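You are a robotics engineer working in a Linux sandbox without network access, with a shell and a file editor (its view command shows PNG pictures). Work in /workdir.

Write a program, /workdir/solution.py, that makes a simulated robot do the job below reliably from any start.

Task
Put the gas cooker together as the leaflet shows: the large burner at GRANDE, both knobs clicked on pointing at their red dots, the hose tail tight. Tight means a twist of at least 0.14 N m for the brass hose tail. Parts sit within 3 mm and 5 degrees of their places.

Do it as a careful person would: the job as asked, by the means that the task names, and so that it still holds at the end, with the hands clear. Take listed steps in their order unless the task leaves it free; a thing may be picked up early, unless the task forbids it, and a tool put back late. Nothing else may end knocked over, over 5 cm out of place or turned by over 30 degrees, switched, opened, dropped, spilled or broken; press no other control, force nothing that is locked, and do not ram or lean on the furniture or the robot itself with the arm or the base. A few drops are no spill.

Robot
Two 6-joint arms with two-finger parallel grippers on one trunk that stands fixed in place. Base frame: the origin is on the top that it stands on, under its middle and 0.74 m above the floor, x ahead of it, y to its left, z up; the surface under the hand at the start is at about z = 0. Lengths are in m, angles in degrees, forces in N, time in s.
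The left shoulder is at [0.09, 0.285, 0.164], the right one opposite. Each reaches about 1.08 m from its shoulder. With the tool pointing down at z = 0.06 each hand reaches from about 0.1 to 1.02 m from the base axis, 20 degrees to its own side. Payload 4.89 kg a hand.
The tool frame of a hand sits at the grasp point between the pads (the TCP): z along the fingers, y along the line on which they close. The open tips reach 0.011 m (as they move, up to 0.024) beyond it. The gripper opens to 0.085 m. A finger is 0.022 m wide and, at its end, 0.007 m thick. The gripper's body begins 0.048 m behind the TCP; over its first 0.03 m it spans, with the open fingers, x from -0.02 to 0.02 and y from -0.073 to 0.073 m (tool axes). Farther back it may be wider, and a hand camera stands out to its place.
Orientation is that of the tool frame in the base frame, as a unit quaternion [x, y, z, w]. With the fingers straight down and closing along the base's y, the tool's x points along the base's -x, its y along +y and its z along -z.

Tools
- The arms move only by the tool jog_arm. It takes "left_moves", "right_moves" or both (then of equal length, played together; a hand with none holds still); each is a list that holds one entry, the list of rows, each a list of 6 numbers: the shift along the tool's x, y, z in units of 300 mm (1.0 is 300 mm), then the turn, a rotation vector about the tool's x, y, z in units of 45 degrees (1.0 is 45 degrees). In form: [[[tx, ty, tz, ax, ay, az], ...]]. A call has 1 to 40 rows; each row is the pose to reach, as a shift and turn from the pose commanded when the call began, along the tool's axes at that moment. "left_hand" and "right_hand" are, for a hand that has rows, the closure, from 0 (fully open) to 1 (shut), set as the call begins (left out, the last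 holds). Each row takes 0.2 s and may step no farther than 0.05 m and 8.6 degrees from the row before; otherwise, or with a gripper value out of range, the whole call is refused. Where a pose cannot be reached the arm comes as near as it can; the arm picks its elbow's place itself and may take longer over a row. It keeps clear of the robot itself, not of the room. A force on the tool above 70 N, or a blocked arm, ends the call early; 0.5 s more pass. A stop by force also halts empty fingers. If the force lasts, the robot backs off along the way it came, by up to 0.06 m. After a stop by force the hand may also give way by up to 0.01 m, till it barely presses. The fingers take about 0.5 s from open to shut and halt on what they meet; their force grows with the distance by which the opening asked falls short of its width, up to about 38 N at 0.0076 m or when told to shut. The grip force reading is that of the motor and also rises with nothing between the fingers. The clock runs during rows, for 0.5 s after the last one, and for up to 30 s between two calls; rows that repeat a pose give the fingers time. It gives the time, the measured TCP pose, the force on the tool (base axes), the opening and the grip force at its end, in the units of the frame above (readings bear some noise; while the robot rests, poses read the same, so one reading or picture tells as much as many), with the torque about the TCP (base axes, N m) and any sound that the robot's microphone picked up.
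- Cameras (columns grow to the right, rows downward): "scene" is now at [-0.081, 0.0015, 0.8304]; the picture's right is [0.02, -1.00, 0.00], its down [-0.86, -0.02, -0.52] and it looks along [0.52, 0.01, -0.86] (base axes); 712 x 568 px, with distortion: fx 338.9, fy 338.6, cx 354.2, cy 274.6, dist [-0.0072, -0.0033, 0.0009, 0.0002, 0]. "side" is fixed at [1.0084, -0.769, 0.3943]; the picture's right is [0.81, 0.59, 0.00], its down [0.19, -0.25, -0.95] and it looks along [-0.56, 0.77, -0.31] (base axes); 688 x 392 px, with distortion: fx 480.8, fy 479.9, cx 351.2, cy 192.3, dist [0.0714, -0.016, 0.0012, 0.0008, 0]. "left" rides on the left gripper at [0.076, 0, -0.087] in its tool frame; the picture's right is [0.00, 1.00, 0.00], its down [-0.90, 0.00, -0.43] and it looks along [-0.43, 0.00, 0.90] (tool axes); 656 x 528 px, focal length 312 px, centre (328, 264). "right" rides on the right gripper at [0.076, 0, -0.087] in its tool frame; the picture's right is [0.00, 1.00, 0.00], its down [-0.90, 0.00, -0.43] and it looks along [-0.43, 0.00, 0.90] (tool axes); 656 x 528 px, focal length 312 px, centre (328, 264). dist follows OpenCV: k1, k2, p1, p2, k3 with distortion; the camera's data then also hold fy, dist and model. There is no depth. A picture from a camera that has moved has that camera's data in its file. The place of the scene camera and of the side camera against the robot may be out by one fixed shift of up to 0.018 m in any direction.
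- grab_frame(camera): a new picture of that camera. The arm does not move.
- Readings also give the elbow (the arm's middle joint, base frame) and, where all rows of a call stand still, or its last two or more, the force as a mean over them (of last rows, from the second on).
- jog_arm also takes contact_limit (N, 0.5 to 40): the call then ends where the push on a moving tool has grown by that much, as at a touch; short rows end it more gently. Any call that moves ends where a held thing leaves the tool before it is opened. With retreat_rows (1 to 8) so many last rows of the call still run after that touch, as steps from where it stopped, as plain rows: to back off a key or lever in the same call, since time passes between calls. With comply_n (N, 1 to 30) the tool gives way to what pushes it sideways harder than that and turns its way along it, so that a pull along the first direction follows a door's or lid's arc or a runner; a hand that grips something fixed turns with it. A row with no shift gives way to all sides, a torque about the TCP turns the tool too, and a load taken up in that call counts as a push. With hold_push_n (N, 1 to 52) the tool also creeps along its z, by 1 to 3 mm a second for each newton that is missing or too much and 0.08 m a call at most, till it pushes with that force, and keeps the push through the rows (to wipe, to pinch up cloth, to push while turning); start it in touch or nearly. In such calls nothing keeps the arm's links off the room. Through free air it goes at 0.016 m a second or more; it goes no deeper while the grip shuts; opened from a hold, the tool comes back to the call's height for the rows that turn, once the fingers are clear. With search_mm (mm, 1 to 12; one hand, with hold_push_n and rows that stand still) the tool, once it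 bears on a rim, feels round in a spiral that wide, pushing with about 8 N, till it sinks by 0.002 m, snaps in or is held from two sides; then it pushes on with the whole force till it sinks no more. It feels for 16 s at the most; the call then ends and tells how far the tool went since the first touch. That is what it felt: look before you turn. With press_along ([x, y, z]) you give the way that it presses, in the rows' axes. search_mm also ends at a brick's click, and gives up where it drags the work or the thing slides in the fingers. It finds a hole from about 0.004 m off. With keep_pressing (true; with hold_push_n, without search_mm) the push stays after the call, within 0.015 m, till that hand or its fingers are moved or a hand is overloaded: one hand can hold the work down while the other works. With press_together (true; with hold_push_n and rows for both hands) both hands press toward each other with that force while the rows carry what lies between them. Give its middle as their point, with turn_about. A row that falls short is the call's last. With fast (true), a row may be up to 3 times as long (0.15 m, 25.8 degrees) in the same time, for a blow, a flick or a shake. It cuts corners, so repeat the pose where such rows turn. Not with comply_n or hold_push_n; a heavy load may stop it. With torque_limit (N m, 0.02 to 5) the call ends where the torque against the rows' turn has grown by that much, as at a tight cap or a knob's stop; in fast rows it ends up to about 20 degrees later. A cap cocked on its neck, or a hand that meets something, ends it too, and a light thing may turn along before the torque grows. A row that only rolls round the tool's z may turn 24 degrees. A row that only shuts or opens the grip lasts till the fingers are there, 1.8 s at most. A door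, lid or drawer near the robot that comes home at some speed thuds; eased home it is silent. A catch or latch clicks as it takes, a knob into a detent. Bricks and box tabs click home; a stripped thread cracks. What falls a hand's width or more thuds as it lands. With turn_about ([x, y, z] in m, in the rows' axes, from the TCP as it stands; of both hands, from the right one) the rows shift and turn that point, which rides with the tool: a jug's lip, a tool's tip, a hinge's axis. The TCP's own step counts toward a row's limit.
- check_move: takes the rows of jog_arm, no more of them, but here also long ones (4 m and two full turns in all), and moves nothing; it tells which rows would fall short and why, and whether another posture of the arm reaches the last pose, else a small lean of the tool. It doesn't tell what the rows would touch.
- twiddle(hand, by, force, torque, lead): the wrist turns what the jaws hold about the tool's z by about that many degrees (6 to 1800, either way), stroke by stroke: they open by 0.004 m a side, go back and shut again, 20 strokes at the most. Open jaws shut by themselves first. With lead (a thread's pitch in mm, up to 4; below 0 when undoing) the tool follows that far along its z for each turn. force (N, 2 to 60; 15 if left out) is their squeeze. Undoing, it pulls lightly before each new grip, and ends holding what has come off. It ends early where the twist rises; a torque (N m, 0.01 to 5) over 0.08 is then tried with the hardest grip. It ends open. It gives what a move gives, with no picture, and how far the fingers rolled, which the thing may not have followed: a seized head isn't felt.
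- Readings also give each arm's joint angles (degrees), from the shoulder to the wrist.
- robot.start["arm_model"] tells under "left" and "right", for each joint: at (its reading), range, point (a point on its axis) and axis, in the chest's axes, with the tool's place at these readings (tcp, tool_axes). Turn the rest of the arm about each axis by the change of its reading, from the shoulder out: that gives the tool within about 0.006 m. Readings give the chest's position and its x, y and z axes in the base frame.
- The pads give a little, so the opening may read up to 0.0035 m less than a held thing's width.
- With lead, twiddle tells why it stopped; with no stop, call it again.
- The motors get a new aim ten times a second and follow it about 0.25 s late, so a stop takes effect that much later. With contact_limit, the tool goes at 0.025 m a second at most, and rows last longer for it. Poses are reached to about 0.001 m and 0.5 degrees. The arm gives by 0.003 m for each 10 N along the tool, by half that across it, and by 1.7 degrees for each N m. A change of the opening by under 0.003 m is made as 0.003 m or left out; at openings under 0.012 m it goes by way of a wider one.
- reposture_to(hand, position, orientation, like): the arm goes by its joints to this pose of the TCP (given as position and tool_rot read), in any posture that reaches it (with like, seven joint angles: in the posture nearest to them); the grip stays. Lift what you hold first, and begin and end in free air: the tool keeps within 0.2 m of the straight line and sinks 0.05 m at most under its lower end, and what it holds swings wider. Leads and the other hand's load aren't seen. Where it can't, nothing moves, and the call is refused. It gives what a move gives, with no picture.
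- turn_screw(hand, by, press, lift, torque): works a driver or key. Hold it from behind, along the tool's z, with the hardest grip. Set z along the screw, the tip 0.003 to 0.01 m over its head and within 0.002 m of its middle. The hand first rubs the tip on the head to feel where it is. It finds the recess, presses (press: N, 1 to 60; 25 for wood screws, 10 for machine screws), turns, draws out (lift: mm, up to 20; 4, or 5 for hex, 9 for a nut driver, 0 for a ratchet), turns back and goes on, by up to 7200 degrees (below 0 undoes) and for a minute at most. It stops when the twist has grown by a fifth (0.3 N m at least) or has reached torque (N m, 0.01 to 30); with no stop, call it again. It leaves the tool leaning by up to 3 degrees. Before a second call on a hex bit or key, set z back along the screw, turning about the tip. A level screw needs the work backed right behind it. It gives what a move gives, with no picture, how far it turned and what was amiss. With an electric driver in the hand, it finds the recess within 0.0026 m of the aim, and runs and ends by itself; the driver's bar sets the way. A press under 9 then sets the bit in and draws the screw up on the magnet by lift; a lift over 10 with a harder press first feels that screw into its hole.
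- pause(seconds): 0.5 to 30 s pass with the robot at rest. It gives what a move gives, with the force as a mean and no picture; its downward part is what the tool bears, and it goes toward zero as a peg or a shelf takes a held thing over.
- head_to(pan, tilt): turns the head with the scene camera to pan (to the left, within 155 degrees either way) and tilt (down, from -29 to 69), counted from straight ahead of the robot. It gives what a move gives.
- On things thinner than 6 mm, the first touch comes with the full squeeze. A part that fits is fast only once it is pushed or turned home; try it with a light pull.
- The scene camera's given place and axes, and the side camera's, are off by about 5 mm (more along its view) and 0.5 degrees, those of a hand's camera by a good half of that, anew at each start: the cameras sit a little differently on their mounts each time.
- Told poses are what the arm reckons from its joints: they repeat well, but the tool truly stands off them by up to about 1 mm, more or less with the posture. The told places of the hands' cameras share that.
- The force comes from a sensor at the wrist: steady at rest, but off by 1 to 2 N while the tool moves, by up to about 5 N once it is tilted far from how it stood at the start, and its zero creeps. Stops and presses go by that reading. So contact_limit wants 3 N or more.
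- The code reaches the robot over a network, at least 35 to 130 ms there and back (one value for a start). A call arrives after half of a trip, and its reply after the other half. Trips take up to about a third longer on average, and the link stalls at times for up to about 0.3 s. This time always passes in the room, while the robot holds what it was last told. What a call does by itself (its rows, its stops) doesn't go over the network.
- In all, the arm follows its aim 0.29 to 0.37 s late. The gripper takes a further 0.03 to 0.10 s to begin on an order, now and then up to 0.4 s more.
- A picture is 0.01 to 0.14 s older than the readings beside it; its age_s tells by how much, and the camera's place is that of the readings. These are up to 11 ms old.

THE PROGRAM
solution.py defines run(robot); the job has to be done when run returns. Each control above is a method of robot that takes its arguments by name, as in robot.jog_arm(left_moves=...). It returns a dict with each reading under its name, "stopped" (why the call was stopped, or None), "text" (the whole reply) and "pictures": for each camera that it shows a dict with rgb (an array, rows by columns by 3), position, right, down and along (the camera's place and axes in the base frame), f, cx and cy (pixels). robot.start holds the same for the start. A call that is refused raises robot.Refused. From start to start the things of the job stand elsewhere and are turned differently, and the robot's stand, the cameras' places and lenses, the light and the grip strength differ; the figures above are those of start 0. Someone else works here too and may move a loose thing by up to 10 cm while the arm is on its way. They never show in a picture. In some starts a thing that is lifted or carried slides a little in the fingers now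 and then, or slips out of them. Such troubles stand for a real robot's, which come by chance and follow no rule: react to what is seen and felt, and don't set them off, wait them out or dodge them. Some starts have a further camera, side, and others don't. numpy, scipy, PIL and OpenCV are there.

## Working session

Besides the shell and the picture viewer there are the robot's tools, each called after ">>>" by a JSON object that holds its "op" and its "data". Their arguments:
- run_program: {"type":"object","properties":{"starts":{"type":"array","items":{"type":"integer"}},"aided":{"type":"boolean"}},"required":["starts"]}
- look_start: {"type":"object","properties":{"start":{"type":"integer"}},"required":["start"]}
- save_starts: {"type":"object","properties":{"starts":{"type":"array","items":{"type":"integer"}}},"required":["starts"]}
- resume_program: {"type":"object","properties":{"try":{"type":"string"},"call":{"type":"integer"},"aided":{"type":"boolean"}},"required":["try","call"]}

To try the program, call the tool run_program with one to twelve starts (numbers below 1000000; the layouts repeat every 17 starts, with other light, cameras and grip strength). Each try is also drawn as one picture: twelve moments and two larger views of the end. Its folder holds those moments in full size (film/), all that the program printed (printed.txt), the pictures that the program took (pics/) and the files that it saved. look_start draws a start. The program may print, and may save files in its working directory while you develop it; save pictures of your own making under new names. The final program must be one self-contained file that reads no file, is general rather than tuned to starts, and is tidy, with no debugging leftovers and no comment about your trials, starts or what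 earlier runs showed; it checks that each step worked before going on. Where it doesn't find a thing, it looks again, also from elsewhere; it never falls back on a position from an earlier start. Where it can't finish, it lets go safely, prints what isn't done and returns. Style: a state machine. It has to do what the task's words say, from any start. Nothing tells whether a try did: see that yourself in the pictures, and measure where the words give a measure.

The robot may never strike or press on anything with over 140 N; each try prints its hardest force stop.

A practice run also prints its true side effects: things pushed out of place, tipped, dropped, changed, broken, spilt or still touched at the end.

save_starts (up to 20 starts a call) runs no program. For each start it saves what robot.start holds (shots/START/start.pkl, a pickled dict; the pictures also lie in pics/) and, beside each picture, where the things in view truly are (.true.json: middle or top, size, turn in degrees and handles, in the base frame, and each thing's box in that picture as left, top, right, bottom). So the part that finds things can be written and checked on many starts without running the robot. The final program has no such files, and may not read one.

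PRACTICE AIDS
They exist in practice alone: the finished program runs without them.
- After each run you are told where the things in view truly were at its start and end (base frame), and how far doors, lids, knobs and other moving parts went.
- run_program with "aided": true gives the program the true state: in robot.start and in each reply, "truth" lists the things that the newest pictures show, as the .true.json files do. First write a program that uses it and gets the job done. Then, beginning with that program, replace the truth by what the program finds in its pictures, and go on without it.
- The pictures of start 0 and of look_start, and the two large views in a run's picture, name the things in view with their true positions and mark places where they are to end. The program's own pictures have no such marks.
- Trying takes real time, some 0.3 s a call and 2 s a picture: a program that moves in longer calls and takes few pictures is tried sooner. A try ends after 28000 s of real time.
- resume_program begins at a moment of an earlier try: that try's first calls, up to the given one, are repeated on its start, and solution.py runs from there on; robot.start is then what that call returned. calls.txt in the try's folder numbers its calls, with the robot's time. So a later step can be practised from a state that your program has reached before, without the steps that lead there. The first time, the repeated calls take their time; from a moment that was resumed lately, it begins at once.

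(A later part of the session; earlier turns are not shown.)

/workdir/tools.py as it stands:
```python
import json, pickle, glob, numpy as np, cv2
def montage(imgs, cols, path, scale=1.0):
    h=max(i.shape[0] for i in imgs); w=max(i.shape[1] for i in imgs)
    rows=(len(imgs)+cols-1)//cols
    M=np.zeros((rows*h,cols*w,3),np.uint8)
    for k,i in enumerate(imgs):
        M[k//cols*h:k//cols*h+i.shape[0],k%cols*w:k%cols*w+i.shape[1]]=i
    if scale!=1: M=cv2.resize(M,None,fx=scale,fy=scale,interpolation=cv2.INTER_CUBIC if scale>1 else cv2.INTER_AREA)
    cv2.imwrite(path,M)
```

View /workdir/view/m1.png

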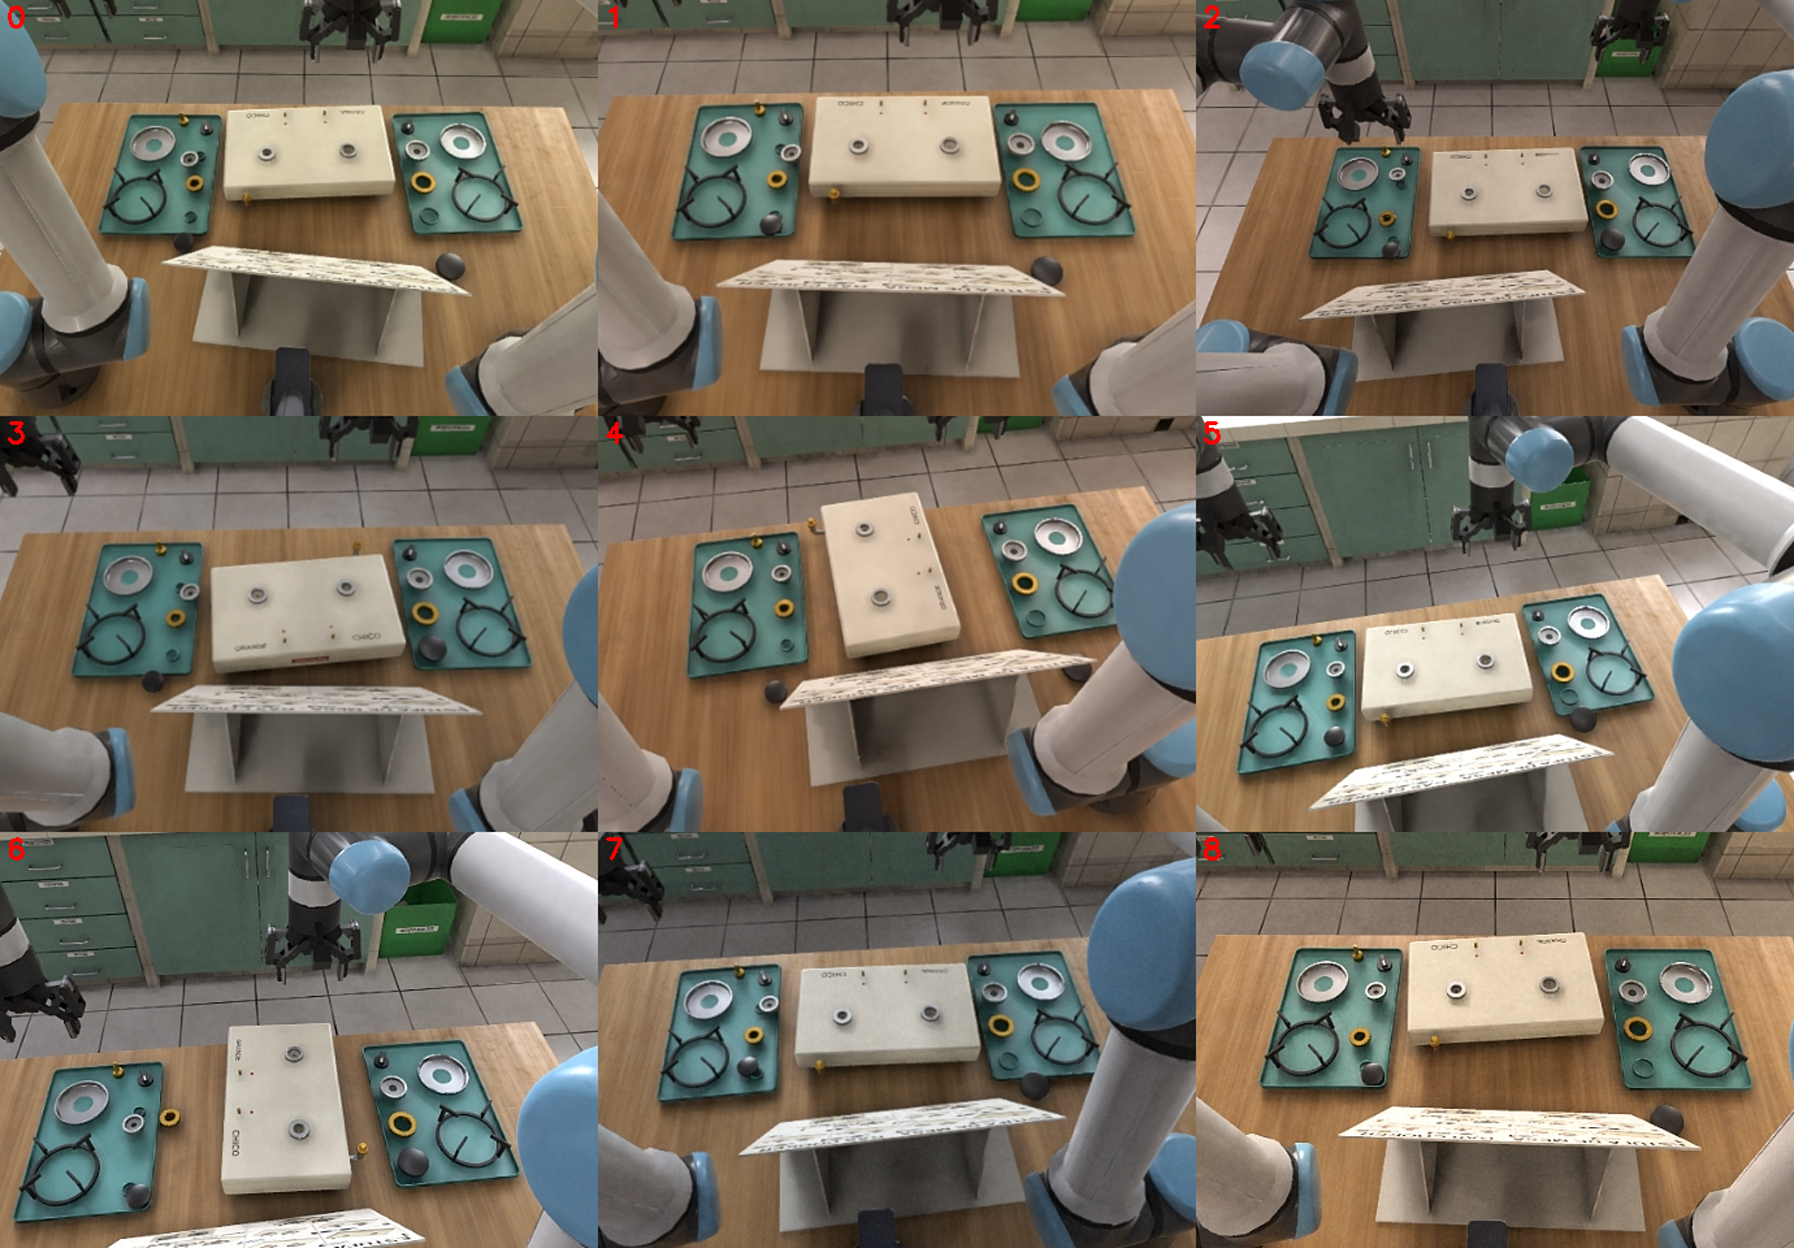

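View /workdir/view/m2.png

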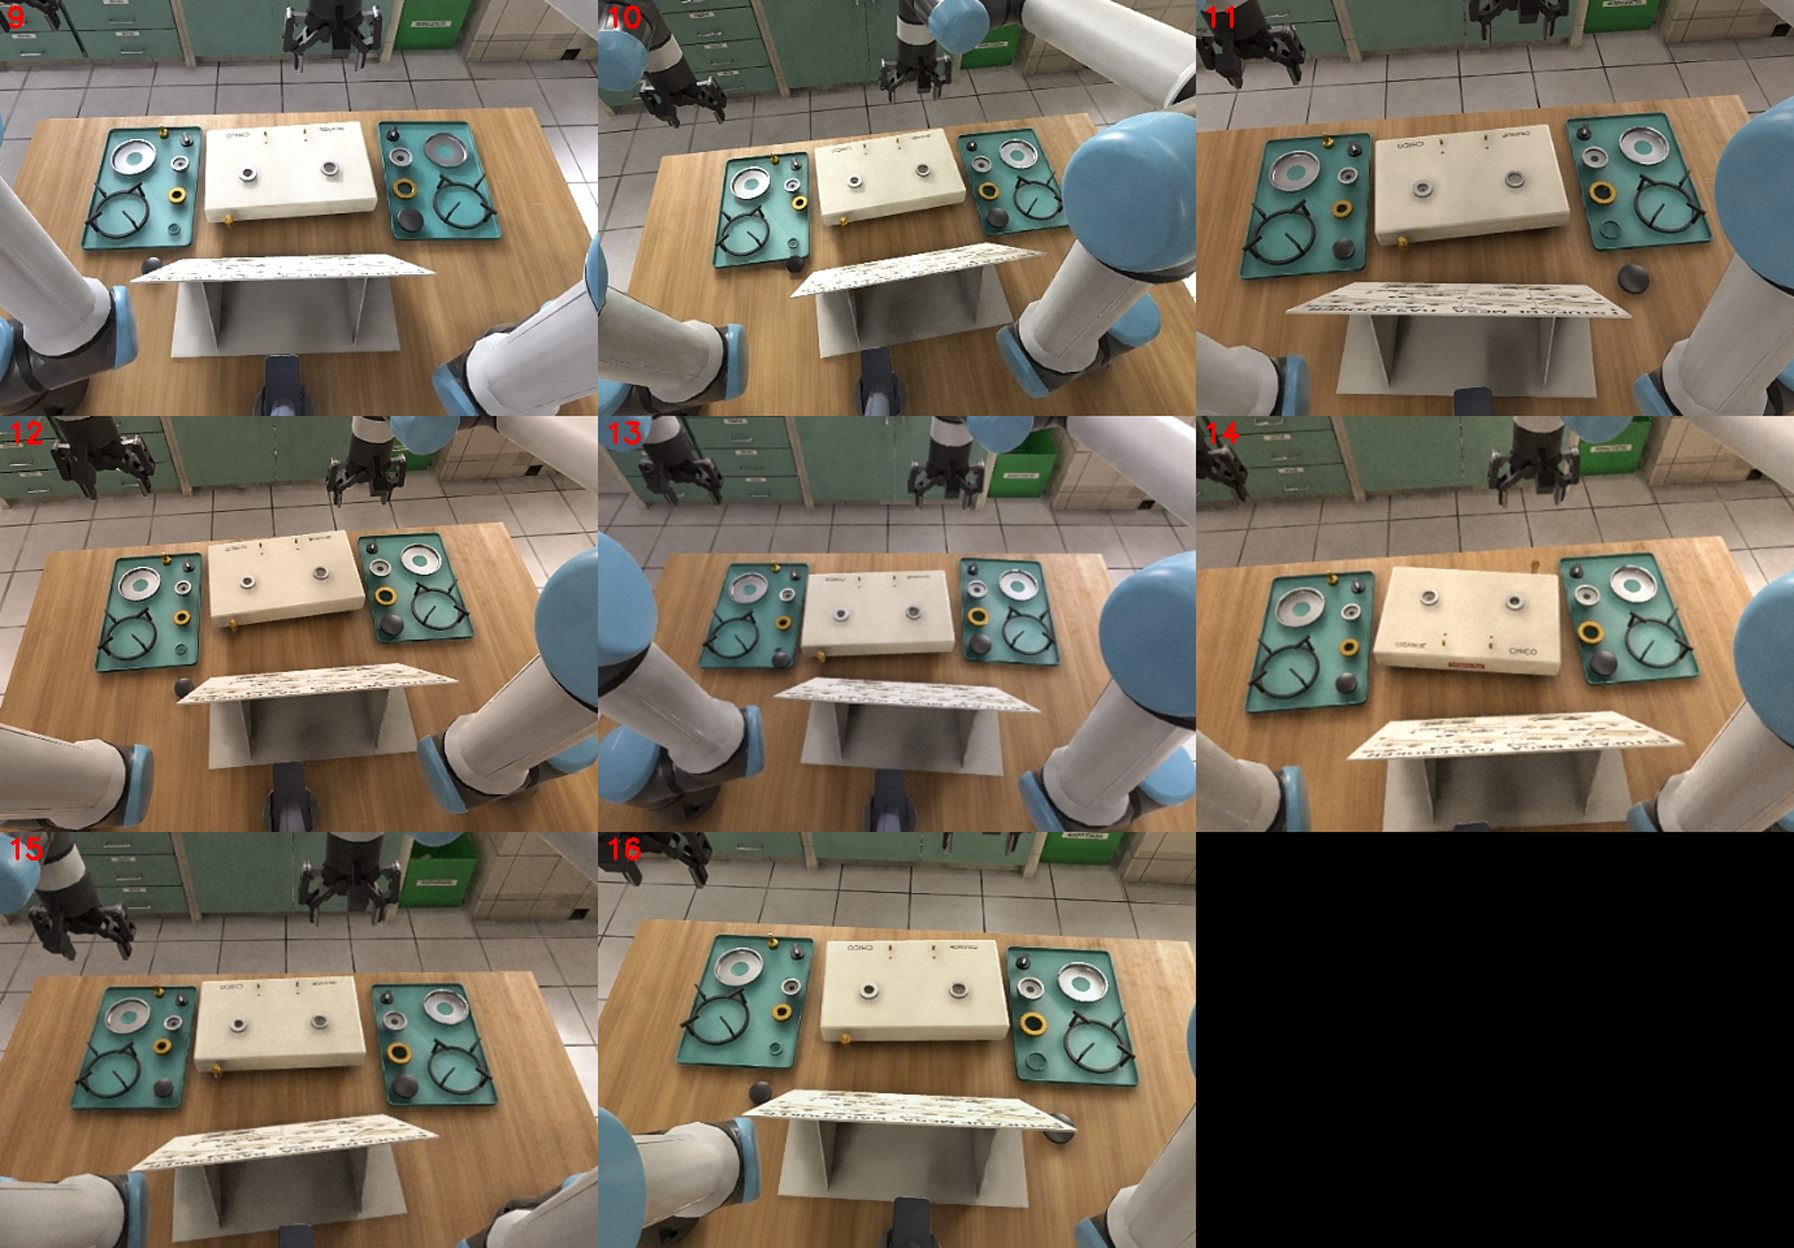

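```bash
cd /workdir; python3 -c "
from tools import *
import collections
A=collections.defaultdict(list)
for s in range(17):
    T={}
    for f in glob.glob(f'shots/{s}/pics/*.true.json'):
        for t in json.load(open(f))['things']:
            T[(t['name'],tuple(t['centre']))]=t
    for k in sorted(T):
        t=T[k]; n=t['name']
        if n in('black cooker knob','black pan support','steel drip dish'): n+=' L' if t['centre'][1]>0 else ' R'
        A[n].append((s,t))
for n in A:
    print(n, A[n][0][1]['size'], {k for s,t in A[n] for k in t}-{'name','centre','size','yaw','tilt','foot_top_z','box'})
    print('   '+' | '.join('%d: %d %d %d y%d t%d'%(s,*[round(1000*c) for c in t['centre']],t['yaw'],t['tilt']) for s,t in A[n]))
for s in range(17):
    d=pickle.load(open(f'shots/{s}/start.pkl','rb'))
    print(s,d['left_position'],d['left_tool_rot'],d['right_position'],d['right_tool_rot'],list(d['pictures']),d['head pan, tilt'],d['pictures']['scene']['position'],d['pictures']['scene']['f'],d['pictures']['left']['f'],d['pictures']['right']['f'],d['chest position'])
"
```

```text
black cooker knob L [0.032, 0.032, 0.022] set()
   0: 605 220 15 y110 t0 | 1: 614 207 15 y111 t0 | 2: 605 220 15 y110 t0 | 3: 605 220 15 y110 t0 | 4: 618 114 15 y111 t0 | 5: 605 220 15 y110 t0 | 6: 605 220 15 y110 t0 | 7: 614 223 15 y111 t0 | 8: 605 220 15 y110 t0 | 9: 605 220 15 y110 t0 | 10: 605 170 15 y110 t0 | 11: 605 220 15 y110 t0 | 12: 605 220 15 y110 t0 | 13: 605 270 15 y110 t0 | 14: 605 220 15 y110 t0 | 15: 605 270 15 y110 t0 | 16: 605 270 15 y110 t0
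black cooker knob R [0.032, 0.032, 0.022] set()
   0: 615 -266 15 y73 t0 | 1: 605 -280 15 y70 t0 | 2: 605 -280 15 y70 t0 | 3: 605 -280 15 y70 t0 | 4: 607 -376 15 y71 t0 | 5: 605 -280 15 y70 t0 | 6: 605 -280 15 y70 t0 | 7: 605 -280 15 y70 t0 | 8: 605 -280 15 y70 t0 | 9: 606 -284 15 y68 t0 | 10: 605 -330 15 y70 t0 | 11: 605 -280 15 y70 t0 | 12: 623 -272 15 y69 t0 | 13: 626 -230 15 y66 t0 | 14: 605 -280 15 y70 t0 | 15: 605 -230 15 y70 t0 | 16: 605 -230 15 y70 t0
black pan support L [0.12, 0.12, 0.054] set()
   0: 405 344 31 y90 t0 | 1: 411 326 31 y91 t0 | 2: 405 344 31 y90 t0 | 3: 405 344 31 y90 t0 | 4: 416 235 31 y91 t0 | 5: 405 344 31 y90 t0 | 6: 405 344 31 y90 t0 | 7: 411 342 31 y91 t0 | 8: 405 344 31 y90 t0 | 9: 405 344 31 y90 t0 | 10: 405 294 31 y90 t0 | 11: 405 344 31 y90 t0 | 12: 405 344 31 y90 t0 | 13: 405 394 31 y90 t0 | 14: 405 344 31 y90 t0 | 15: 405 394 31 y90 t0 | 16: 425 402 31 y178 t0
black pan support R [0.12, 0.12, 0.054] set()
   0: 422 -401 31 y93 t0 | 1: 405 -404 31 y90 t0 | 2: 405 -404 31 y90 t0 | 3: 405 -404 31 y90 t0 | 4: 410 -505 31 y91 t0 | 5: 405 -404 31 y90 t0 | 6: 405 -404 31 y90 t0 | 7: 405 -404 31 y90 t0 | 8: 405 -404 31 y90 t0 | 9: 402 -402 31 y88 t0 | 10: 405 -454 31 y90 t0 | 11: 405 -404 31 y90 t0 | 12: 420 -391 31 y89 t0 | 13: 418 -341 31 y86 t0 | 14: 405 -404 31 y90 t0 | 15: 405 -354 31 y90 t0 | 16: 405 -354 31 y90 t0
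brass hose tail [0.023, 0.023, 0.038] set()
   0: 627 278 23 y90 t0 | 1: 635 266 23 y91 t0 | 2: 627 278 23 y90 t0 | 3: 627 278 23 y90 t0 | 4: 639 172 23 y91 t0 | 5: 627 278 23 y90 t0 | 6: 627 278 23 y90 t0 | 7: 635 281 23 y91 t0 | 8: 627 278 23 y90 t0 | 9: 627 278 23 y90 t0 | 10: 627 228 23 y90 t0 | 11: 627 278 23 y90 t0 | 12: 627 278 23 y90 t0 | 13: 627 328 23 y90 t0 | 14: 627 278 23 y90 t0 | 15: 627 328 23 y90 t0 | 16: 627 328 23 y90 t0
gas cooker body [0.36, 0.254, 0.079] set()
   0: 502 -23 40 y93 t0 | 1: 500 -44 40 y89 t0 | 2: 468 -40 40 y92 t0 | 3: 457 -33 40 y-85 t0 | 4: 508 -81 40 y3 t0 | 5: 466 -24 40 y87 t0 | 6: 506 -77 40 y177 t0 | 7: 461 -44 40 y88 t0 | 8: 509 -26 40 y94 t0 | 9: 471 -23 40 y93 t0 | 10: 498 -78 40 y94 t0 | 11: 461 -19 40 y92 t0 | 12: 510 -26 40 y94 t0 | 13: 446 33 40 y92 t0 | 14: 493 -30 40 y-99 t0 | 15: 498 30 40 y92 t0 | 16: 483 9 40 y94 t0
gas cooker leaflet [0.42, 0.193, 0.265] set()
   0: 182 -32 133 y85 t0 | 1: 177 -12 133 y87 t0 | 9: 195 -7 133 y90 t0 | 15: 185 16 133 y96 t0
large black burner cap [0.056, 0.056, 0.014] set()
   0: 258 -308 7 y-151 t0 | 1: 251 -292 7 y142 t0 | 2: 363 -285 12 y90 t0 | 3: 363 -285 12 y90 t0 | 4: 247 -429 7 y43 t0 | 5: 303 -296 10 y108 t13 | 6: 363 -285 12 y90 t0 | 7: 301 -322 10 y-96 t12 | 8: 259 -308 7 y70 t0 | 9: 364 -281 12 y88 t0 | 10: 363 -335 12 y90 t0 | 11: 257 -303 7 y-81 t0 | 12: 381 -271 12 y89 t0 | 13: 384 -220 12 y86 t0 | 14: 363 -285 12 y90 t0 | 15: 363 -235 12 y90 t0 | 16: 228 -261 7 y-34 t0
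large brass flame ring [0.054, 0.054, 0.015] set()
   0: 453 -280 12 y93 t0 | 1: 443 -285 12 y90 t0 | 2: 443 -285 12 y90 t0 | 3: 443 -285 12 y90 t0 | 4: 446 -385 12 y91 t0 | 5: 423 -288 12 y-99 t0 | 6: 443 -285 12 y90 t0 | 7: 443 -285 12 y90 t0 | 8: 443 -285 12 y90 t0 | 9: 444 -284 12 y88 t0 | 10: 443 -335 12 y90 t0 | 11: 443 -285 12 y90 t0 | 12: 461 -273 12 y89 t0 | 13: 464 -225 12 y86 t0 | 14: 435 -275 12 y-179 t0 | 15: 443 -235 12 y90 t0 | 16: 443 -235 12 y90 t0
large burner head [0.054, 0.054, 0.023] set()
   0: 535 -276 17 y93 t0 | 1: 525 -285 17 y90 t0 | 2: 525 -285 17 y90 t0 | 3: 525 -285 17 y90 t0 | 4: 527 -383 17 y91 t0 | 5: 525 -285 17 y90 t0 | 6: 525 -285 17 y90 t0 | 7: 525 -285 17 y90 t0 | 8: 525 -285 17 y90 t0 | 9: 526 -286 17 y88 t0 | 10: 525 -335 17 y90 t0 | 11: 525 -285 17 y90 t0 | 12: 543 -275 17 y89 t0 | 13: 545 -230 17 y86 t0 | 14: 525 -285 17 y90 t0 | 15: 525 -235 17 y90 t0 | 16: 525 -235 17 y90 t0
small black burner cap [0.042, 0.042, 0.014] set()
   0: 302 229 9 y156 t16 | 1: 350 209 13 y75 t3 | 2: 334 225 13 y-10 t4 | 3: 306 255 9 y-87 t19 | 4: 279 139 7 y23 t0 | 5: 363 225 12 y90 t0 | 6: 344 205 13 y85 t3 | 7: 386 240 11 y-63 t3 | 8: 344 210 11 y-13 t3 | 9: 274 259 7 y158 t0 | 10: 306 169 9 y12 t18 | 11: 363 225 12 y90 t0 | 12: 266 212 7 y136 t0 | 13: 337 265 13 y170 t3 | 14: 363 225 12 y90 t0 | 15: 363 275 12 y90 t0 | 16: 267 287 7 y-102 t0
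small brass flame ring [0.04, 0.04, 0.015] set()
   0: 443 225 12 y90 t0 | 1: 452 208 12 y91 t0 | 2: 420 246 12 y-171 t0 | 3: 443 225 12 y90 t0 | 4: 456 116 12 y91 t0 | 5: 443 225 12 y90 t0 | 6: 504 162 8 y-176 t0 | 7: 459 233 12 y-75 t0 | 8: 423 244 12 y151 t0 | 9: 443 225 12 y90 t0 | 10: 471 156 13 y180 t6 | 11: 452 234 12 y-175 t0 | 12: 443 225 12 y90 t0 | 13: 443 275 12 y90 t0 | 14: 443 225 12 y90 t0 | 15: 467 294 12 y-81 t0 | 16: 443 275 12 y90 t0
small burner head [0.04, 0.04, 0.023] set()
   0: 504 243 16 y-57 t3 | 1: 510 183 16 y-101 t7 | 2: 545 234 16 y-155 t3 | 3: 501 199 16 y-8 t7 | 4: 538 118 17 y91 t0 | 5: 525 225 17 y90 t0 | 6: 488 228 16 y-31 t0 | 7: 531 204 17 y44 t2 | 8: 525 225 17 y90 t0 | 9: 525 225 17 y90 t0 | 10: 525 175 17 y90 t0 | 11: 525 225 17 y90 t0 | 12: 525 225 17 y90 t0 | 13: 525 275 17 y90 t0 | 14: 525 225 17 y90 t0 | 15: 525 275 17 y90 t0 | 16: 502 264 16 y157 t3
small burner tray [0.23, 0.33, 0.013] set()
   0: 485 300 7 y90 t0 | 1: 493 284 7 y91 t0 | 2: 485 300 7 y90 t0 | 3: 485 300 7 y90 t0 | 4: 496 192 7 y91 t0 | 5: 485 300 7 y90 t0 | 6: 485 300 7 y90 t0 | 7: 492 300 7 y91 t0 | 8: 485 300 7 y90 t0 | 9: 485 300 7 y90 t0 | 10: 485 250 7 y90 t0 | 11: 485 300 7 y90 t0 | 12: 485 300 7 y90 t0 | 13: 485 350 7 y90 t0 | 14: 485 300 7 y90 t0 | 15: 485 350 7 y90 t0 | 16: 485 350 7 y90 t0
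steel drip dish L [0.104, 0.104, 0.012] set()
   0: 557 340 10 y90 t0 | 1: 563 326 10 y91 t0 | 2: 557 340 10 y90 t0 | 3: 557 340 10 y90 t0 | 4: 568 233 10 y91 t0 | 5: 557 340 10 y90 t0 | 6: 557 340 10 y90 t0 | 7: 563 342 10 y91 t0 | 8: 557 340 10 y90 t0 | 9: 557 340 10 y90 t0 | 10: 557 290 10 y90 t0 | 11: 557 340 10 y90 t0 | 12: 557 340 10 y90 t0 | 13: 557 390 10 y90 t0 | 14: 557 340 10 y90 t0 | 15: 557 390 10 y90 t0 | 16: 557 390 10 y90 t0
steel drip dish R [0.104, 0.104, 0.012] set()
   0: 573 -389 10 y93 t0 | 1: 541 -385 10 y81 t0 | 2: 569 -417 10 y58 t0 | 3: 557 -400 10 y90 t0 | 4: 562 -497 10 y91 t0 | 5: 557 -400 10 y90 t0 | 6: 557 -400 10 y90 t0 | 7: 557 -400 10 y90 t0 | 8: 557 -400 10 y90 t0 | 9: 554 -402 10 y88 t0 | 10: 557 -450 10 y90 t0 | 11: 557 -400 10 y90 t0 | 12: 572 -391 10 y89 t0 | 13: 570 -347 10 y86 t0 | 14: 557 -400 10 y90 t0 | 15: 574 -366 10 y166 t0 | 16: 557 -350 10 y90 t0
large burner tray [0.23, 0.33, 0.013] set()
   2: 485 -360 7 y90 t0 | 3: 485 -360 7 y90 t0 | 4: 489 -459 7 y91 t0 | 5: 485 -360 7 y90 t0 | 6: 485 -360 7 y90 t0 | 7: 485 -360 7 y90 t0 | 8: 485 -360 7 y90 t0 | 10: 485 -410 7 y90 t0 | 11: 485 -360 7 y90 t0 | 12: 501 -349 7 y89 t0 | 13: 501 -303 7 y86 t0 | 14: 485 -360 7 y90 t0 | 16: 485 -310 7 y90 t0
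0 [0.6786, 0.4183, 0.2787] [0.001, 1.0, 0.0, 0.0] [0.468, -0.078, 0.3534] [0.0, 1.0, 0.0, -0.001] ['scene', 'right', 'left', 'side'] [1.1, 58.9] [-0.081   0.0015  0.8304] 338.9 312.0 312.0 [0.0001, 0.0, 0.1639]
1 [0.6344, 0.3878, 0.2974] [0.0, 1.0, 0.0, 0.001] [0.467, -0.0847, 0.3515] [0.0, 1.0, 0.0, 0.001] ['scene', 'right', 'left', 'side'] [-0.7, 58.8] [-0.0808 -0.0009  0.8306] 377.2 312.0 312.0 [0.0001, 0.0001, 0.1641]
2 [0.4248, 0.2115, 0.2949] [0.0, 1.0, 0.0, 0.001] [0.6534, -0.2818, 0.2946] [0.0, 1.0, 0.0, 0.0] ['scene', 'right', 'left', 'side'] [-0.4, 56.6] [-7.780e-02 -5.000e-04  8.336e-01] 306.1 312.0 312.0 [0.0001, 0.0001, 0.1641]
3 [0.4949, 0.3784, 0.3206] [0.0, 1.0, 0.0, 0.0] [0.5466, -0.1276, 0.3369] [0.0, 1.0, 0.0, 0.0] ['scene', 'right', 'left', 'side'] [-1.2, 57.6] [-0.079  -0.0017  0.8322] 367.9 312.0 312.0 [0.0, 0.0002, 0.1639]
4 [0.6561, 0.2677, 0.2801] [0.002, 1.0, 0.0, 0.0] [0.5469, -0.2439, 0.3267] [0.001, 1.0, -0.001, 0.0] ['scene', 'right', 'left', 'side'] [-8.0, 58.8] [-0.0816 -0.011   0.8305] 367.7 312.0 312.0 [-0.0001, 0.0002, 0.1639]
5 [0.5976, 0.3075, 0.3195] [0.0, 1.0, 0.0, 0.0] [0.5432, -0.14, 0.3171] [0.0, 1.0, 0.0, 0.0] ['scene', 'right', 'left', 'side'] [-10.9, 49.8] [-0.0705 -0.0172  0.8439] 324.3 312.0 312.0 [0.0, -0.0001, 0.1641]
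6 [0.4757, 0.2966, 0.3037] [0.001, 1.0, 0.0, -0.001] [0.5492, -0.1136, 0.3175] [0.0, 1.0, 0.0, 0.0] ['scene', 'right', 'left', 'side'] [-5.9, 47.2] [-0.0665 -0.0096  0.8481] 387.6 312.0 312.0 [0.0001, -0.0, 0.1639]
7 [0.5327, 0.3805, 0.2913] [0.0, 1.0, 0.0, 0.0] [0.6285, -0.2027, 0.2824] [0.001, 1.0, 0.0, 0.0] ['scene', 'right', 'left', 'side'] [-4.8, 56.7] [-0.0781 -0.0069  0.8336] 358.4 312.0 312.0 [-0.0, 0.0001, 0.1639]
8 [0.5507, 0.391, 0.3453] [0.0, 1.0, 0.0, -0.001] [0.5466, -0.1267, 0.319] [0.0, 1.0, 0.0, 0.0] ['scene', 'right', 'left', 'side'] [-0.1, 58.1] [-7.990e-02 -1.000e-04  8.314e-01] 384.8 312.0 312.0 [0.0001, 0.0, 0.1639]
9 [0.6286, 0.4498, 0.321] [0.0, 1.0, 0.0, 0.0] [0.4666, -0.0883, 0.3519] [0.0, 1.0, 0.0, 0.0] ['scene', 'right', 'left', 'side'] [-2.3, 57.8] [-0.0795 -0.0032  0.8319] 331.3 312.0 312.0 [0.0001, -0.0001, 0.1641]
10 [0.5367, 0.3154, 0.2742] [0.0, 1.0, -0.001, 0.0] [0.5419, -0.1431, 0.2735] [0.0, 1.0, 0.0, -0.001] ['scene', 'right', 'left', 'side'] [-7.3, 57.5] [-0.0797 -0.0103  0.8323] 292.5 312.0 312.0 [-0.0, -0.0001, 0.164]
11 [0.5383, 0.2939, 0.2847] [0.0, 1.0, 0.0, 0.0] [0.5496, -0.1115, 0.3332] [0.001, 1.0, 0.001, 0.0] ['scene', 'right', 'left', 'side'] [-4.9, 57.1] [-0.0787 -0.007   0.8329] 379.5 312.0 312.0 [0.0002, -0.0, 0.164]
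12 [0.4987, 0.2571, 0.3546] [-0.001, 1.0, 0.0, -0.001] [0.5288, -0.1877, 0.2713] [0.0, 1.0, 0.0, 0.0] ['scene', 'right', 'left', 'side'] [-4.6, 58.5] [-0.0807 -0.0064  0.8309] 303.0 312.0 312.0 [-0.0001, 0.0001, 0.1641]
13 [0.5681, 0.4133, 0.3057] [0.0, 1.0, 0.0, 0.0] [0.5505, -0.1074, 0.3081] [0.001, 1.0, 0.001, 0.0] ['scene', 'right', 'left', 'side'] [0.6, 56.3] [-0.0772  0.0009  0.8342] 293.2 312.0 312.0 [-0.0001, -0.0, 0.1641]
14 [0.5865, 0.3982, 0.2977] [0.0, 1.0, 0.0, 0.0] [0.5429, -0.1413, 0.294] [0.001, 1.0, 0.001, 0.001] ['scene', 'right', 'left', 'side'] [-5.3, 55.4] [-0.0764 -0.0077  0.8354] 352.0 312.0 312.0 [-0.0001, 0.0002, 0.1641]
15 [0.4579, 0.3242, 0.3187] [0.001, 1.0, 0.0, 0.0] [0.4677, -0.0825, 0.3779] [0.001, 1.0, 0.0, 0.0] ['scene', 'right', 'left', 'side'] [0.2, 55.4] [-7.600e-02  3.000e-04  8.354e-01] 336.4 312.0 312.0 [0.0002, 0.0001, 0.164]
16 [0.4278, 0.3629, 0.3754] [0.001, 1.0, -0.001, -0.002] [0.5558, -0.0779, 0.3481] [0.0, 1.0, 0.001, 0.001] ['scene', 'right', 'left', 'side'] [3.3, 59.0] [-0.0813  0.0046  0.8303] 369.2 312.0 312.0 [0.0, -0.0, 0.164]
```

```bash
cd /workdir; cat > explib.py <<'E'
import numpy as np, cv2, pickle
from scipy.spatial.transform import Rotation as Rot
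CAM_P=np.array([0.076,0,-0.087]); 
def down(yaw=0,tilt=0,roll=0):
    R0=np.array([[-1,0,0],[0,1,0],[0,0,-1.]])
    return Rot.from_euler('z',yaw,degrees=True).as_matrix()@R0@Rot.from_euler('y',tilt,degrees=True).as_matrix()@Rot.from_euler('x',roll,degrees=True).as_matrix()
class Bot:
    def __init__(s,robot): s.r=robot; s.last=robot.start
    def pose(s,h): return np.array(s.last[h+'_position']),Rot.from_quat(s.last[h+'_tool_rot']).as_matrix()
    def move(s,h,p,R=None,grip=None,step=0.04,astep=8,**kw):
        p0,R0=s.pose(h)
        if R is None: R=R0
        d=R0.T@(np.array(p)-p0); rv=Rot.from_matrix(R0.T@R).as_rotvec(degrees=True)
        n=int(max(1,np.ceil(np.linalg.norm(d)/step),np.ceil(np.linalg.norm(rv)/astep)))
        rows=[list(d*k/n/0.3)+list(rv*k/n/45) for k in range(1,n+1)]
        a={h+'_moves':[rows]}
        if grip is not None: a[h+'_hand']=grip
        s.last=s.r.jog_arm(**a,**kw); return s.last
    def look(s,h,target,dist,yaw=0,tilt=0,roll=0):
        R=down(yaw,tilt,roll); al=R@np.array([-0.43,0,0.903])
        p=np.array(target)-al*dist-R@CAM_P
        r=s.move(h,p,R); 
        print('look',target,p.round(3),r[h+'_position'],r['stopped'],r[h+'_joint angles'],list(r.get('pictures',{})))
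        return s.r.grab_frame(camera=h)
E
cat explib.py > solution.py; cat >> solution.py <<'E'
def run(robot):
    b=Bot(robot)
    print([m for m in dir(robot) if not m.startswith('_')])
    print(robot.start.get('truth'))
    r=b.move('right',[0.5,-0.03,0.33],down(-90)); print(r['text']); print(r.keys())
    r=b.move('right',[0.5,-0.03,0.33],down(-175)); print(r['text'])
    r=b.look('right',[0.2,-0.03,0.14],0.36,-180,-30); print(r['text'])
    for y in (-0.14,-0.03,0.08):
        b.look('right',[0.18,y,0.2],0.23,-180,-30)
        b.look('right',[0.22,y,0.11],0.23,-180,-25)
E
```

```text
(no output)
```

>>> {"op": "run_program", "data": {"starts": [0], "aided": true}}

```text
start 0: the program ran to its end; ended at 14 s after 16 calls; force stops 0; side effects: none; picture: runs/002_start0/film.png
truly, at the start (base frame, m): gas cooker body middle [0.502, -0.023, 0.04], turned 93.0 degrees; steel drip dish middle [0.573, -0.389, 0.01], turned 93.0 degrees; large burner head middle [0.535, -0.276, 0.017], turned 93.0 degrees; large brass flame ring middle [0.453, -0.28, 0.012], turned 93.0 degrees; large black burner cap middle [0.258, -0.308, 0.007], turned -151.0 degrees; black pan support middle [0.422, -0.401, 0.031], turned 93.0 degrees; steel drip dish middle [0.557, 0.34, 0.01], turned 90.0 degrees; small burner head middle [0.504, 0.243, 0.016], turned -57.0 degrees; small brass flame ring middle [0.443, 0.225, 0.012], turned 90.0 degrees; small black burner cap middle [0.302, 0.229, 0.009], turned 156.0 degrees; black pan support middle [0.405, 0.344, 0.031], turned 90.0 degrees; black cooker knob middle [0.615, -0.266, 0.015], turned 73.0 degrees; black cooker knob middle [0.605, 0.22, 0.015], turned 110.0 degrees; brass hose tail middle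 [0.627, 0.278, 0.023], turned 90.0 degrees; small burner tray middle [0.485, 0.3, 0.007], turned 90.0 degrees; gas cooker leaflet middle [0.182, -0.032, 0.133], turned 85.0 degrees
truly, at the end (base frame, m): gas cooker body middle [0.502, -0.023, 0.04], turned 93.0 degrees; steel drip dish middle [0.573, -0.389, 0.01], turned 93.0 degrees; large burner head middle [0.535, -0.276, 0.017], turned 93.0 degrees; large brass flame ring middle [0.453, -0.28, 0.012], turned 93.0 degrees; large black burner cap middle [0.258, -0.308, 0.007], turned -151.0 degrees; black pan support middle [0.422, -0.401, 0.031], turned 93.0 degrees; steel drip dish middle [0.557, 0.34, 0.01], turned 90.0 degrees; small burner head middle [0.504, 0.243, 0.016], turned -57.0 degrees; small brass flame ring middle [0.443, 0.225, 0.012], turned 90.0 degrees; small black burner cap middle [0.302, 0.229, 0.009], turned 156.0 degrees; black pan support middle [0.405, 0.344, 0.031], turned 90.0 degrees; black cooker knob middle [0.615, -0.266, 0.015], turned 73.0 degrees; black cooker knob middle [0.605, 0.22, 0.015], turned 110.0 degrees; brass hose tail middle [0.627, 0.278, 0.023], turned 90.0 degrees; small burner tray middle [0.485, 0.3, 0.007], turned 90.0 degrees; gas cooker leaflet middle [0.182, -0.032, 0.133], turned 85.0 degrees
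.1, 0.0, 80.2, 91.1, 90.0, 118.2]
right_elbow: [0.128, -0.3749, 0.5809]
right joints allow a turn about the tool's z of: [50.0, -290.0]
chest position: [0.0001, 0.0, 0.1639]
chest axes: [[1.0, 0.0, 0.0], [0.0, 1.0, 0.0], [0.0, 0.0, 1.0]]
head pan, tilt: [1.1, 58.9]
dict_keys(['stopped', 'text', 't', 'left_position', 'left_tool_rot', 'left_force', 'left_wrist_torque', 'left_width', 'left_grip_force', 'left_joint angles', 'left_elbow', 'right_position', 'right_tool_rot', 'right_force', 'right_wrist_torque', 'right_width', 'right_grip_force', 'right_joint angles', 'right_elbow', "right joints allow a turn about the tool's z of", 'chest position', 'chest axes', 'head pan, tilt', 'truth', 'pictures'])
t: 5.7
left_position: [0.6784, 0.4184, 0.2788]
left_tool_rot: [0.0, 1.0, 0.0, 0.0]
left_force: [0.2, 0.0, -0.3]
left_wrist_torque: [0.0, 0.02, 0.0]
left_width: 0.0853
left_grip_force: 0.1
left_joint angles: [-12.4, 15.7, 0.0, 81.9, 97.6, 90.0, -12.4]
left_elbow: [0.1739, 0.438, 0.5731]
right_position: [0.5012, -0.0317, 0.3294]
right_tool_rot: [0.96, 0.282, -0.001, -0.003]
right_force: [-0.1, 0.5, 0.0]
right_wrist_torque: [-0.06, -0.02, -0.01]
right_width: 0.0853
right_grip_force: 0.0
right_joint angles: [28.0, 10.8, 0.0, 80.6, 91.4, 89.6, 175.3]
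right_elbow: [0.1269, -0.376, 0.5812]
right hand out of reach, approached as far as the arm can: row 8 (row 8: joint 6 at its end (1 is at the shoulder); short by 0.002 m and 5.0 degrees)
right joints allow a turn about the tool's z of: [0.0, -350.0]
chest position: [0.0001, 0.0, 0.1639]
chest axes: [[1.0, 0.0, 0.0], [0.0, 1.0, 0.0], [0.0, 0.0, 1.0]]
head pan, tilt: [1.1, 58.9]
look [0.2, -0.03, 0.14] [ 0.387 -0.03   0.307] [0.4989, -0.033, 0.3296] None [27.9, 10.7, 0.0, 80.6, 90.9, 89.4, 175.2] []
taken
look [0.18, -0.14, 0.2] [ 0.26  -0.14   0.293] [0.4911, -0.0387, 0.3283] None [27.5, 9.9, 0.0, 81.5, 89.9, 88.8, 175.3] []
look [0.22, -0.14, 0.11] [ 0.292 -0.14   0.21 ] [0.4874, -0.0418, 0.3248] None [27.3, 9.5, 0.0, 82.4, 89.9, 88.6, 175.5] []
look [0.18, -0.03, 0.2] [ 0.26  -0.03   0.293] [0.4844, -0.0429, 0.325] None [27.2, 9.3, 0.0, 82.5, 89.3, 88.3, 175.5] []
look [0.22, -0.03, 0.11] [ 0.292 -0.03   0.21 ] [0.4826, -0.0438, 0.3231] None [27.1, 9.3, 0.0, 82.8, 89.1, 88.1, 175.3] []
look [0.18, 0.08, 0.2] [0.26  0.08  0.293] [0.4802, -0.0432, 0.3228] None [27.2, 9.3, 0.0, 82.6, 88.5, 87.9, 175.4] []
look [0.22, 0.08, 0.11] [0.292 0.08  0.21 ] [0.4783, -0.0423, 0.3218] None [27.4, 9.2, 0.0, 82.9, 88.7, 87.9, 175.6] []
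```

```bash
cd /workdir; cat explib.py > solution.py; cat >> solution.py <<'E'
def run(robot):
    b=Bot(robot)
    r=b.move('right',[0.5,-0.03,0.33],down(90))
    r=b.move('right',[0.5,-0.03,0.33],down(175))
    r=b.look('right',[0.2,-0.03,0.14],0.36,180,-30)
    for y in (-0.14,-0.03,0.08):
        b.look('right',[0.18,y,0.2],0.23,180,-30)
        b.look('right',[0.22,y,0.11],0.23,180,-25)
E
ls runs/002_start0 runs/002_start0/pics; cat runs/002_start0/calls.txt | cut -c1-200; head -c 1500 runs/002_start0/printed.txt
```

```text
runs/002_start0:
calls.txt
film
film.png
pics
printed.txt
solution.py

runs/002_start0/pics:
000_left.json
000_left.png
000_right.json
000_right.png
000_scene.json
000_scene.png
000_side.json
000_side.png
005_right.json
005_right.png
007_right.json
007_right.png
009_right.json
009_right.png
011_right.json
011_right.png
014_right.json
014_right.png
016_right.json
016_right.png
018_right.json
018_right.png
1 3.2 s jog_arm
2 5.7 s jog_arm
3 6.7 s jog_arm
4 6.8 s grab_frame
5 7.9 s jog_arm
6 8.0 s grab_frame
7 9.1 s jog_arm
8 9.2 s grab_frame
9 10.2 s jog_arm
10 10.4 s grab_frame
11 11.4 s jog_arm
12 11.5 s grab_frame
13 12.6 s jog_arm
14 12.7 s grab_frame
15 13.8 s jog_arm
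16 13.9 s grab_frame
['Refused', 'start']
[{'name': 'gas cooker body', 'centre': [0.502, -0.023, 0.04], 'size': [0.36, 0.254, 0.079], 'yaw': 93.0, 'tilt': 0, 'foot_top_z': [0.0, 0.079]}, {'name': 'steel drip dish', 'centre': [0.573, -0.389, 0.01], 'size': [0.104, 0.104, 0.012], 'yaw': 93.0, 'tilt': 0, 'foot_top_z': [0.004, 0.016]}, {'name': 'large burner head', 'centre': [0.535, -0.276, 0.017], 'size': [0.054, 0.054, 0.023], 'yaw': 93.0, 'tilt': 0, 'foot_top_z': [0.005, 0.028]}, {'name': 'large brass flame ring', 'centre': [0.453, -0.28, 0.012], 'size': [0.054, 0.054, 0.015], 'yaw': 93.0, 'tilt': 0, 'foot_top_z': [0.004, 0.019]}, {'name': 'large black burner cap', 'centre': [0.258, -0.308, 0.007], 'size': [0.056, 0.056, 0.014], 'yaw': -151.0, 'tilt': 0, 'foot_top_z': [0.0, 0.014]}, {'name': 'black pan support', 'centre': [0.422, -0.401, 0.031], 'size': [0.12, 0.12, 0.054], 'yaw': 93.0, 'tilt': 0, 'foot_top_z': [0.004, 0.058]}, {'name': 'steel drip dish', 'centre': [0.557, 0.34, 0.01], 'size': [0.104, 0.104, 0.012], 'yaw': 90.0, 'tilt': 0, 'foot_top_z': [0.004, 0.016]}, {'name': 'small burner head', 'centre': [0.504, 0.243, 0.016], 'size': [0.04, 0.04, 0.023], 'yaw': -57.0, 'tilt': 3, 'foot_top_z': [0.003, 0.029]}, {'name': 'small brass flame ring', 'centre': [0.443, 0.225, 0.012], 'size': [0.04, 0.04, 0.015], 'yaw': 90.0, 'tilt': 0, 'foot_top_z': [0.004, 0.019]}, {'name': 'small black burner cap', 'centre': [0.302, 0.229, 0.009], 'size': [0.042, 0.042, 0.014], 'yaw': 156.0, 'tilt': 16, 'foot_top_
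```

>>> {"op": "run_program", "data": {"starts": [0]}}

```text
start 0: the program ran to its end; ended at 19 s after 16 calls; force stops 0; side effects: none; picture: runs/003_start0/film.png
truly, at the start (base frame, m): gas cooker body middle [0.502, -0.023, 0.04], turned 93.0 degrees; steel drip dish middle [0.573, -0.389, 0.01], turned 93.0 degrees; large burner head middle [0.535, -0.276, 0.017], turned 93.0 degrees; large brass flame ring middle [0.453, -0.28, 0.012], turned 93.0 degrees; large black burner cap middle [0.258, -0.308, 0.007], turned -151.0 degrees; black pan support middle [0.422, -0.401, 0.031], turned 93.0 degrees; steel drip dish middle [0.557, 0.34, 0.01], turned 90.0 degrees; small burner head middle [0.504, 0.243, 0.016], turned -57.0 degrees; small brass flame ring middle [0.443, 0.225, 0.012], turned 90.0 degrees; small black burner cap middle [0.302, 0.229, 0.009], turned 156.0 degrees; black pan support middle [0.405, 0.344, 0.031], turned 90.0 degrees; black cooker knob middle [0.615, -0.266, 0.015], turned 73.0 degrees; black cooker knob middle [0.605, 0.22, 0.015], turned 110.0 degrees; brass hose tail middle [0.627, 0.278, 0.023], turned 90.0 degrees; small burner tray middle [0.485, 0.3, 0.007], turned 90.0 degrees; gas cooker leaflet middle [0.182, -0.032, 0.133], turned 85.0 degrees
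truly, at the end (base frame, m): gas cooker body middle [0.502, -0.023, 0.04], turned 93.0 degrees; steel drip dish middle [0.573, -0.389, 0.01], turned 93.0 degrees; large burner head middle [0.535, -0.276, 0.017], turned 93.0 degrees; large brass flame ring middle [0.453, -0.28, 0.012], turned 93.0 degrees; large black burner cap middle [0.258, -0.308, 0.007], turned -151.0 degrees; black pan support middle [0.422, -0.401, 0.031], turned 93.0 degrees; steel drip dish middle [0.557, 0.34, 0.01], turned 90.0 degrees; small burner head middle [0.504, 0.243, 0.016], turned -57.0 degrees; small brass flame ring middle [0.443, 0.225, 0.012], turned 90.0 degrees; small black burner cap middle [0.302, 0.229, 0.009], turned 156.0 degrees; black pan support middle [0.405, 0.344, 0.031], turned 90.0 degrees; black cooker knob middle [0.615, -0.266, 0.015], turned 73.0 degrees; black cooker knob middle [0.605, 0.22, 0.015], turned 110.0 degrees; brass hose tail middle [0.627, 0.278, 0.023], turned 90.0 degrees; gas cooker leaflet middle [0.182, -0.032, 0.133], turned 85.0 degrees; small burner tray middle [0.485, 0.3, 0.007], turned 90.0 degrees
look [0.2, -0.03, 0.14] [ 0.387 -0.03   0.307] [0.3876, -0.0306, 0.3078] None [27.9, 13.2, 0.0, 78.9, 65.3, 76.4, -155.4] []
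look [0.18, -0.14, 0.2] [ 0.26  -0.14   0.293] [0.26, -0.1401, 0.2931] None [22.6, -10.2, 0.0, 105.0, 66.8, 78.7, -160.2] []
look [0.22, -0.14, 0.11] [ 0.292 -0.14   0.21 ] [0.2917, -0.1401, 0.2092] None [22.3, -6.6, 0.0, 114.1, 83.8, 81.2, -159.8] []
look [0.18, -0.03, 0.2] [ 0.26  -0.03   0.293] [0.2599, -0.0304, 0.2935] None [35.2, 0.7, 0.0, 95.6, 71.4, 73.4, -148.6] []
look [0.22, -0.03, 0.11] [ 0.292 -0.03   0.21 ] [0.2923, -0.0302, 0.2099] None [34.0, 4.2, 0.0, 104.1, 86.9, 75.9, -148.4] []
look [0.18, 0.08, 0.2] [0.26  0.08  0.293] [0.2582, 0.0806, 0.2926] None [44.6, 13.1, 0.0, 82.4, 73.1, 69.9, -139.6] []
look [0.22, 0.08, 0.11] [0.292 0.08  0.21 ] [0.2926, 0.0795, 0.2095] None [43.1, 15.7, 0.0, 90.9, 87.9, 72.8, -139.6] []
```

```bash
cd /workdir; ls runs/003_start0/pics; python3 -c "
from tools import *
fs=sorted(glob.glob('runs/003_start0/pics/*_right.png'))[1:]
ims=[cv2.imread(f) for f in fs]
montage(ims[:1],1,'view/a.png',2)
montage([ims[i][:400] for i in (1,3,5,2,4,6)],3,'view/b.png',1)
"
```

```text
000_left.json
000_left.png
000_right.json
000_right.png
000_scene.json
000_scene.png
000_side.json
000_side.png
005_right.json
005_right.png
007_right.json
007_right.png
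010_right.json
010_right.png
012_right.json
012_right.png
014_right.json
014_right.png
017_right.json
017_right.png
019_right.json
019_right.png
```

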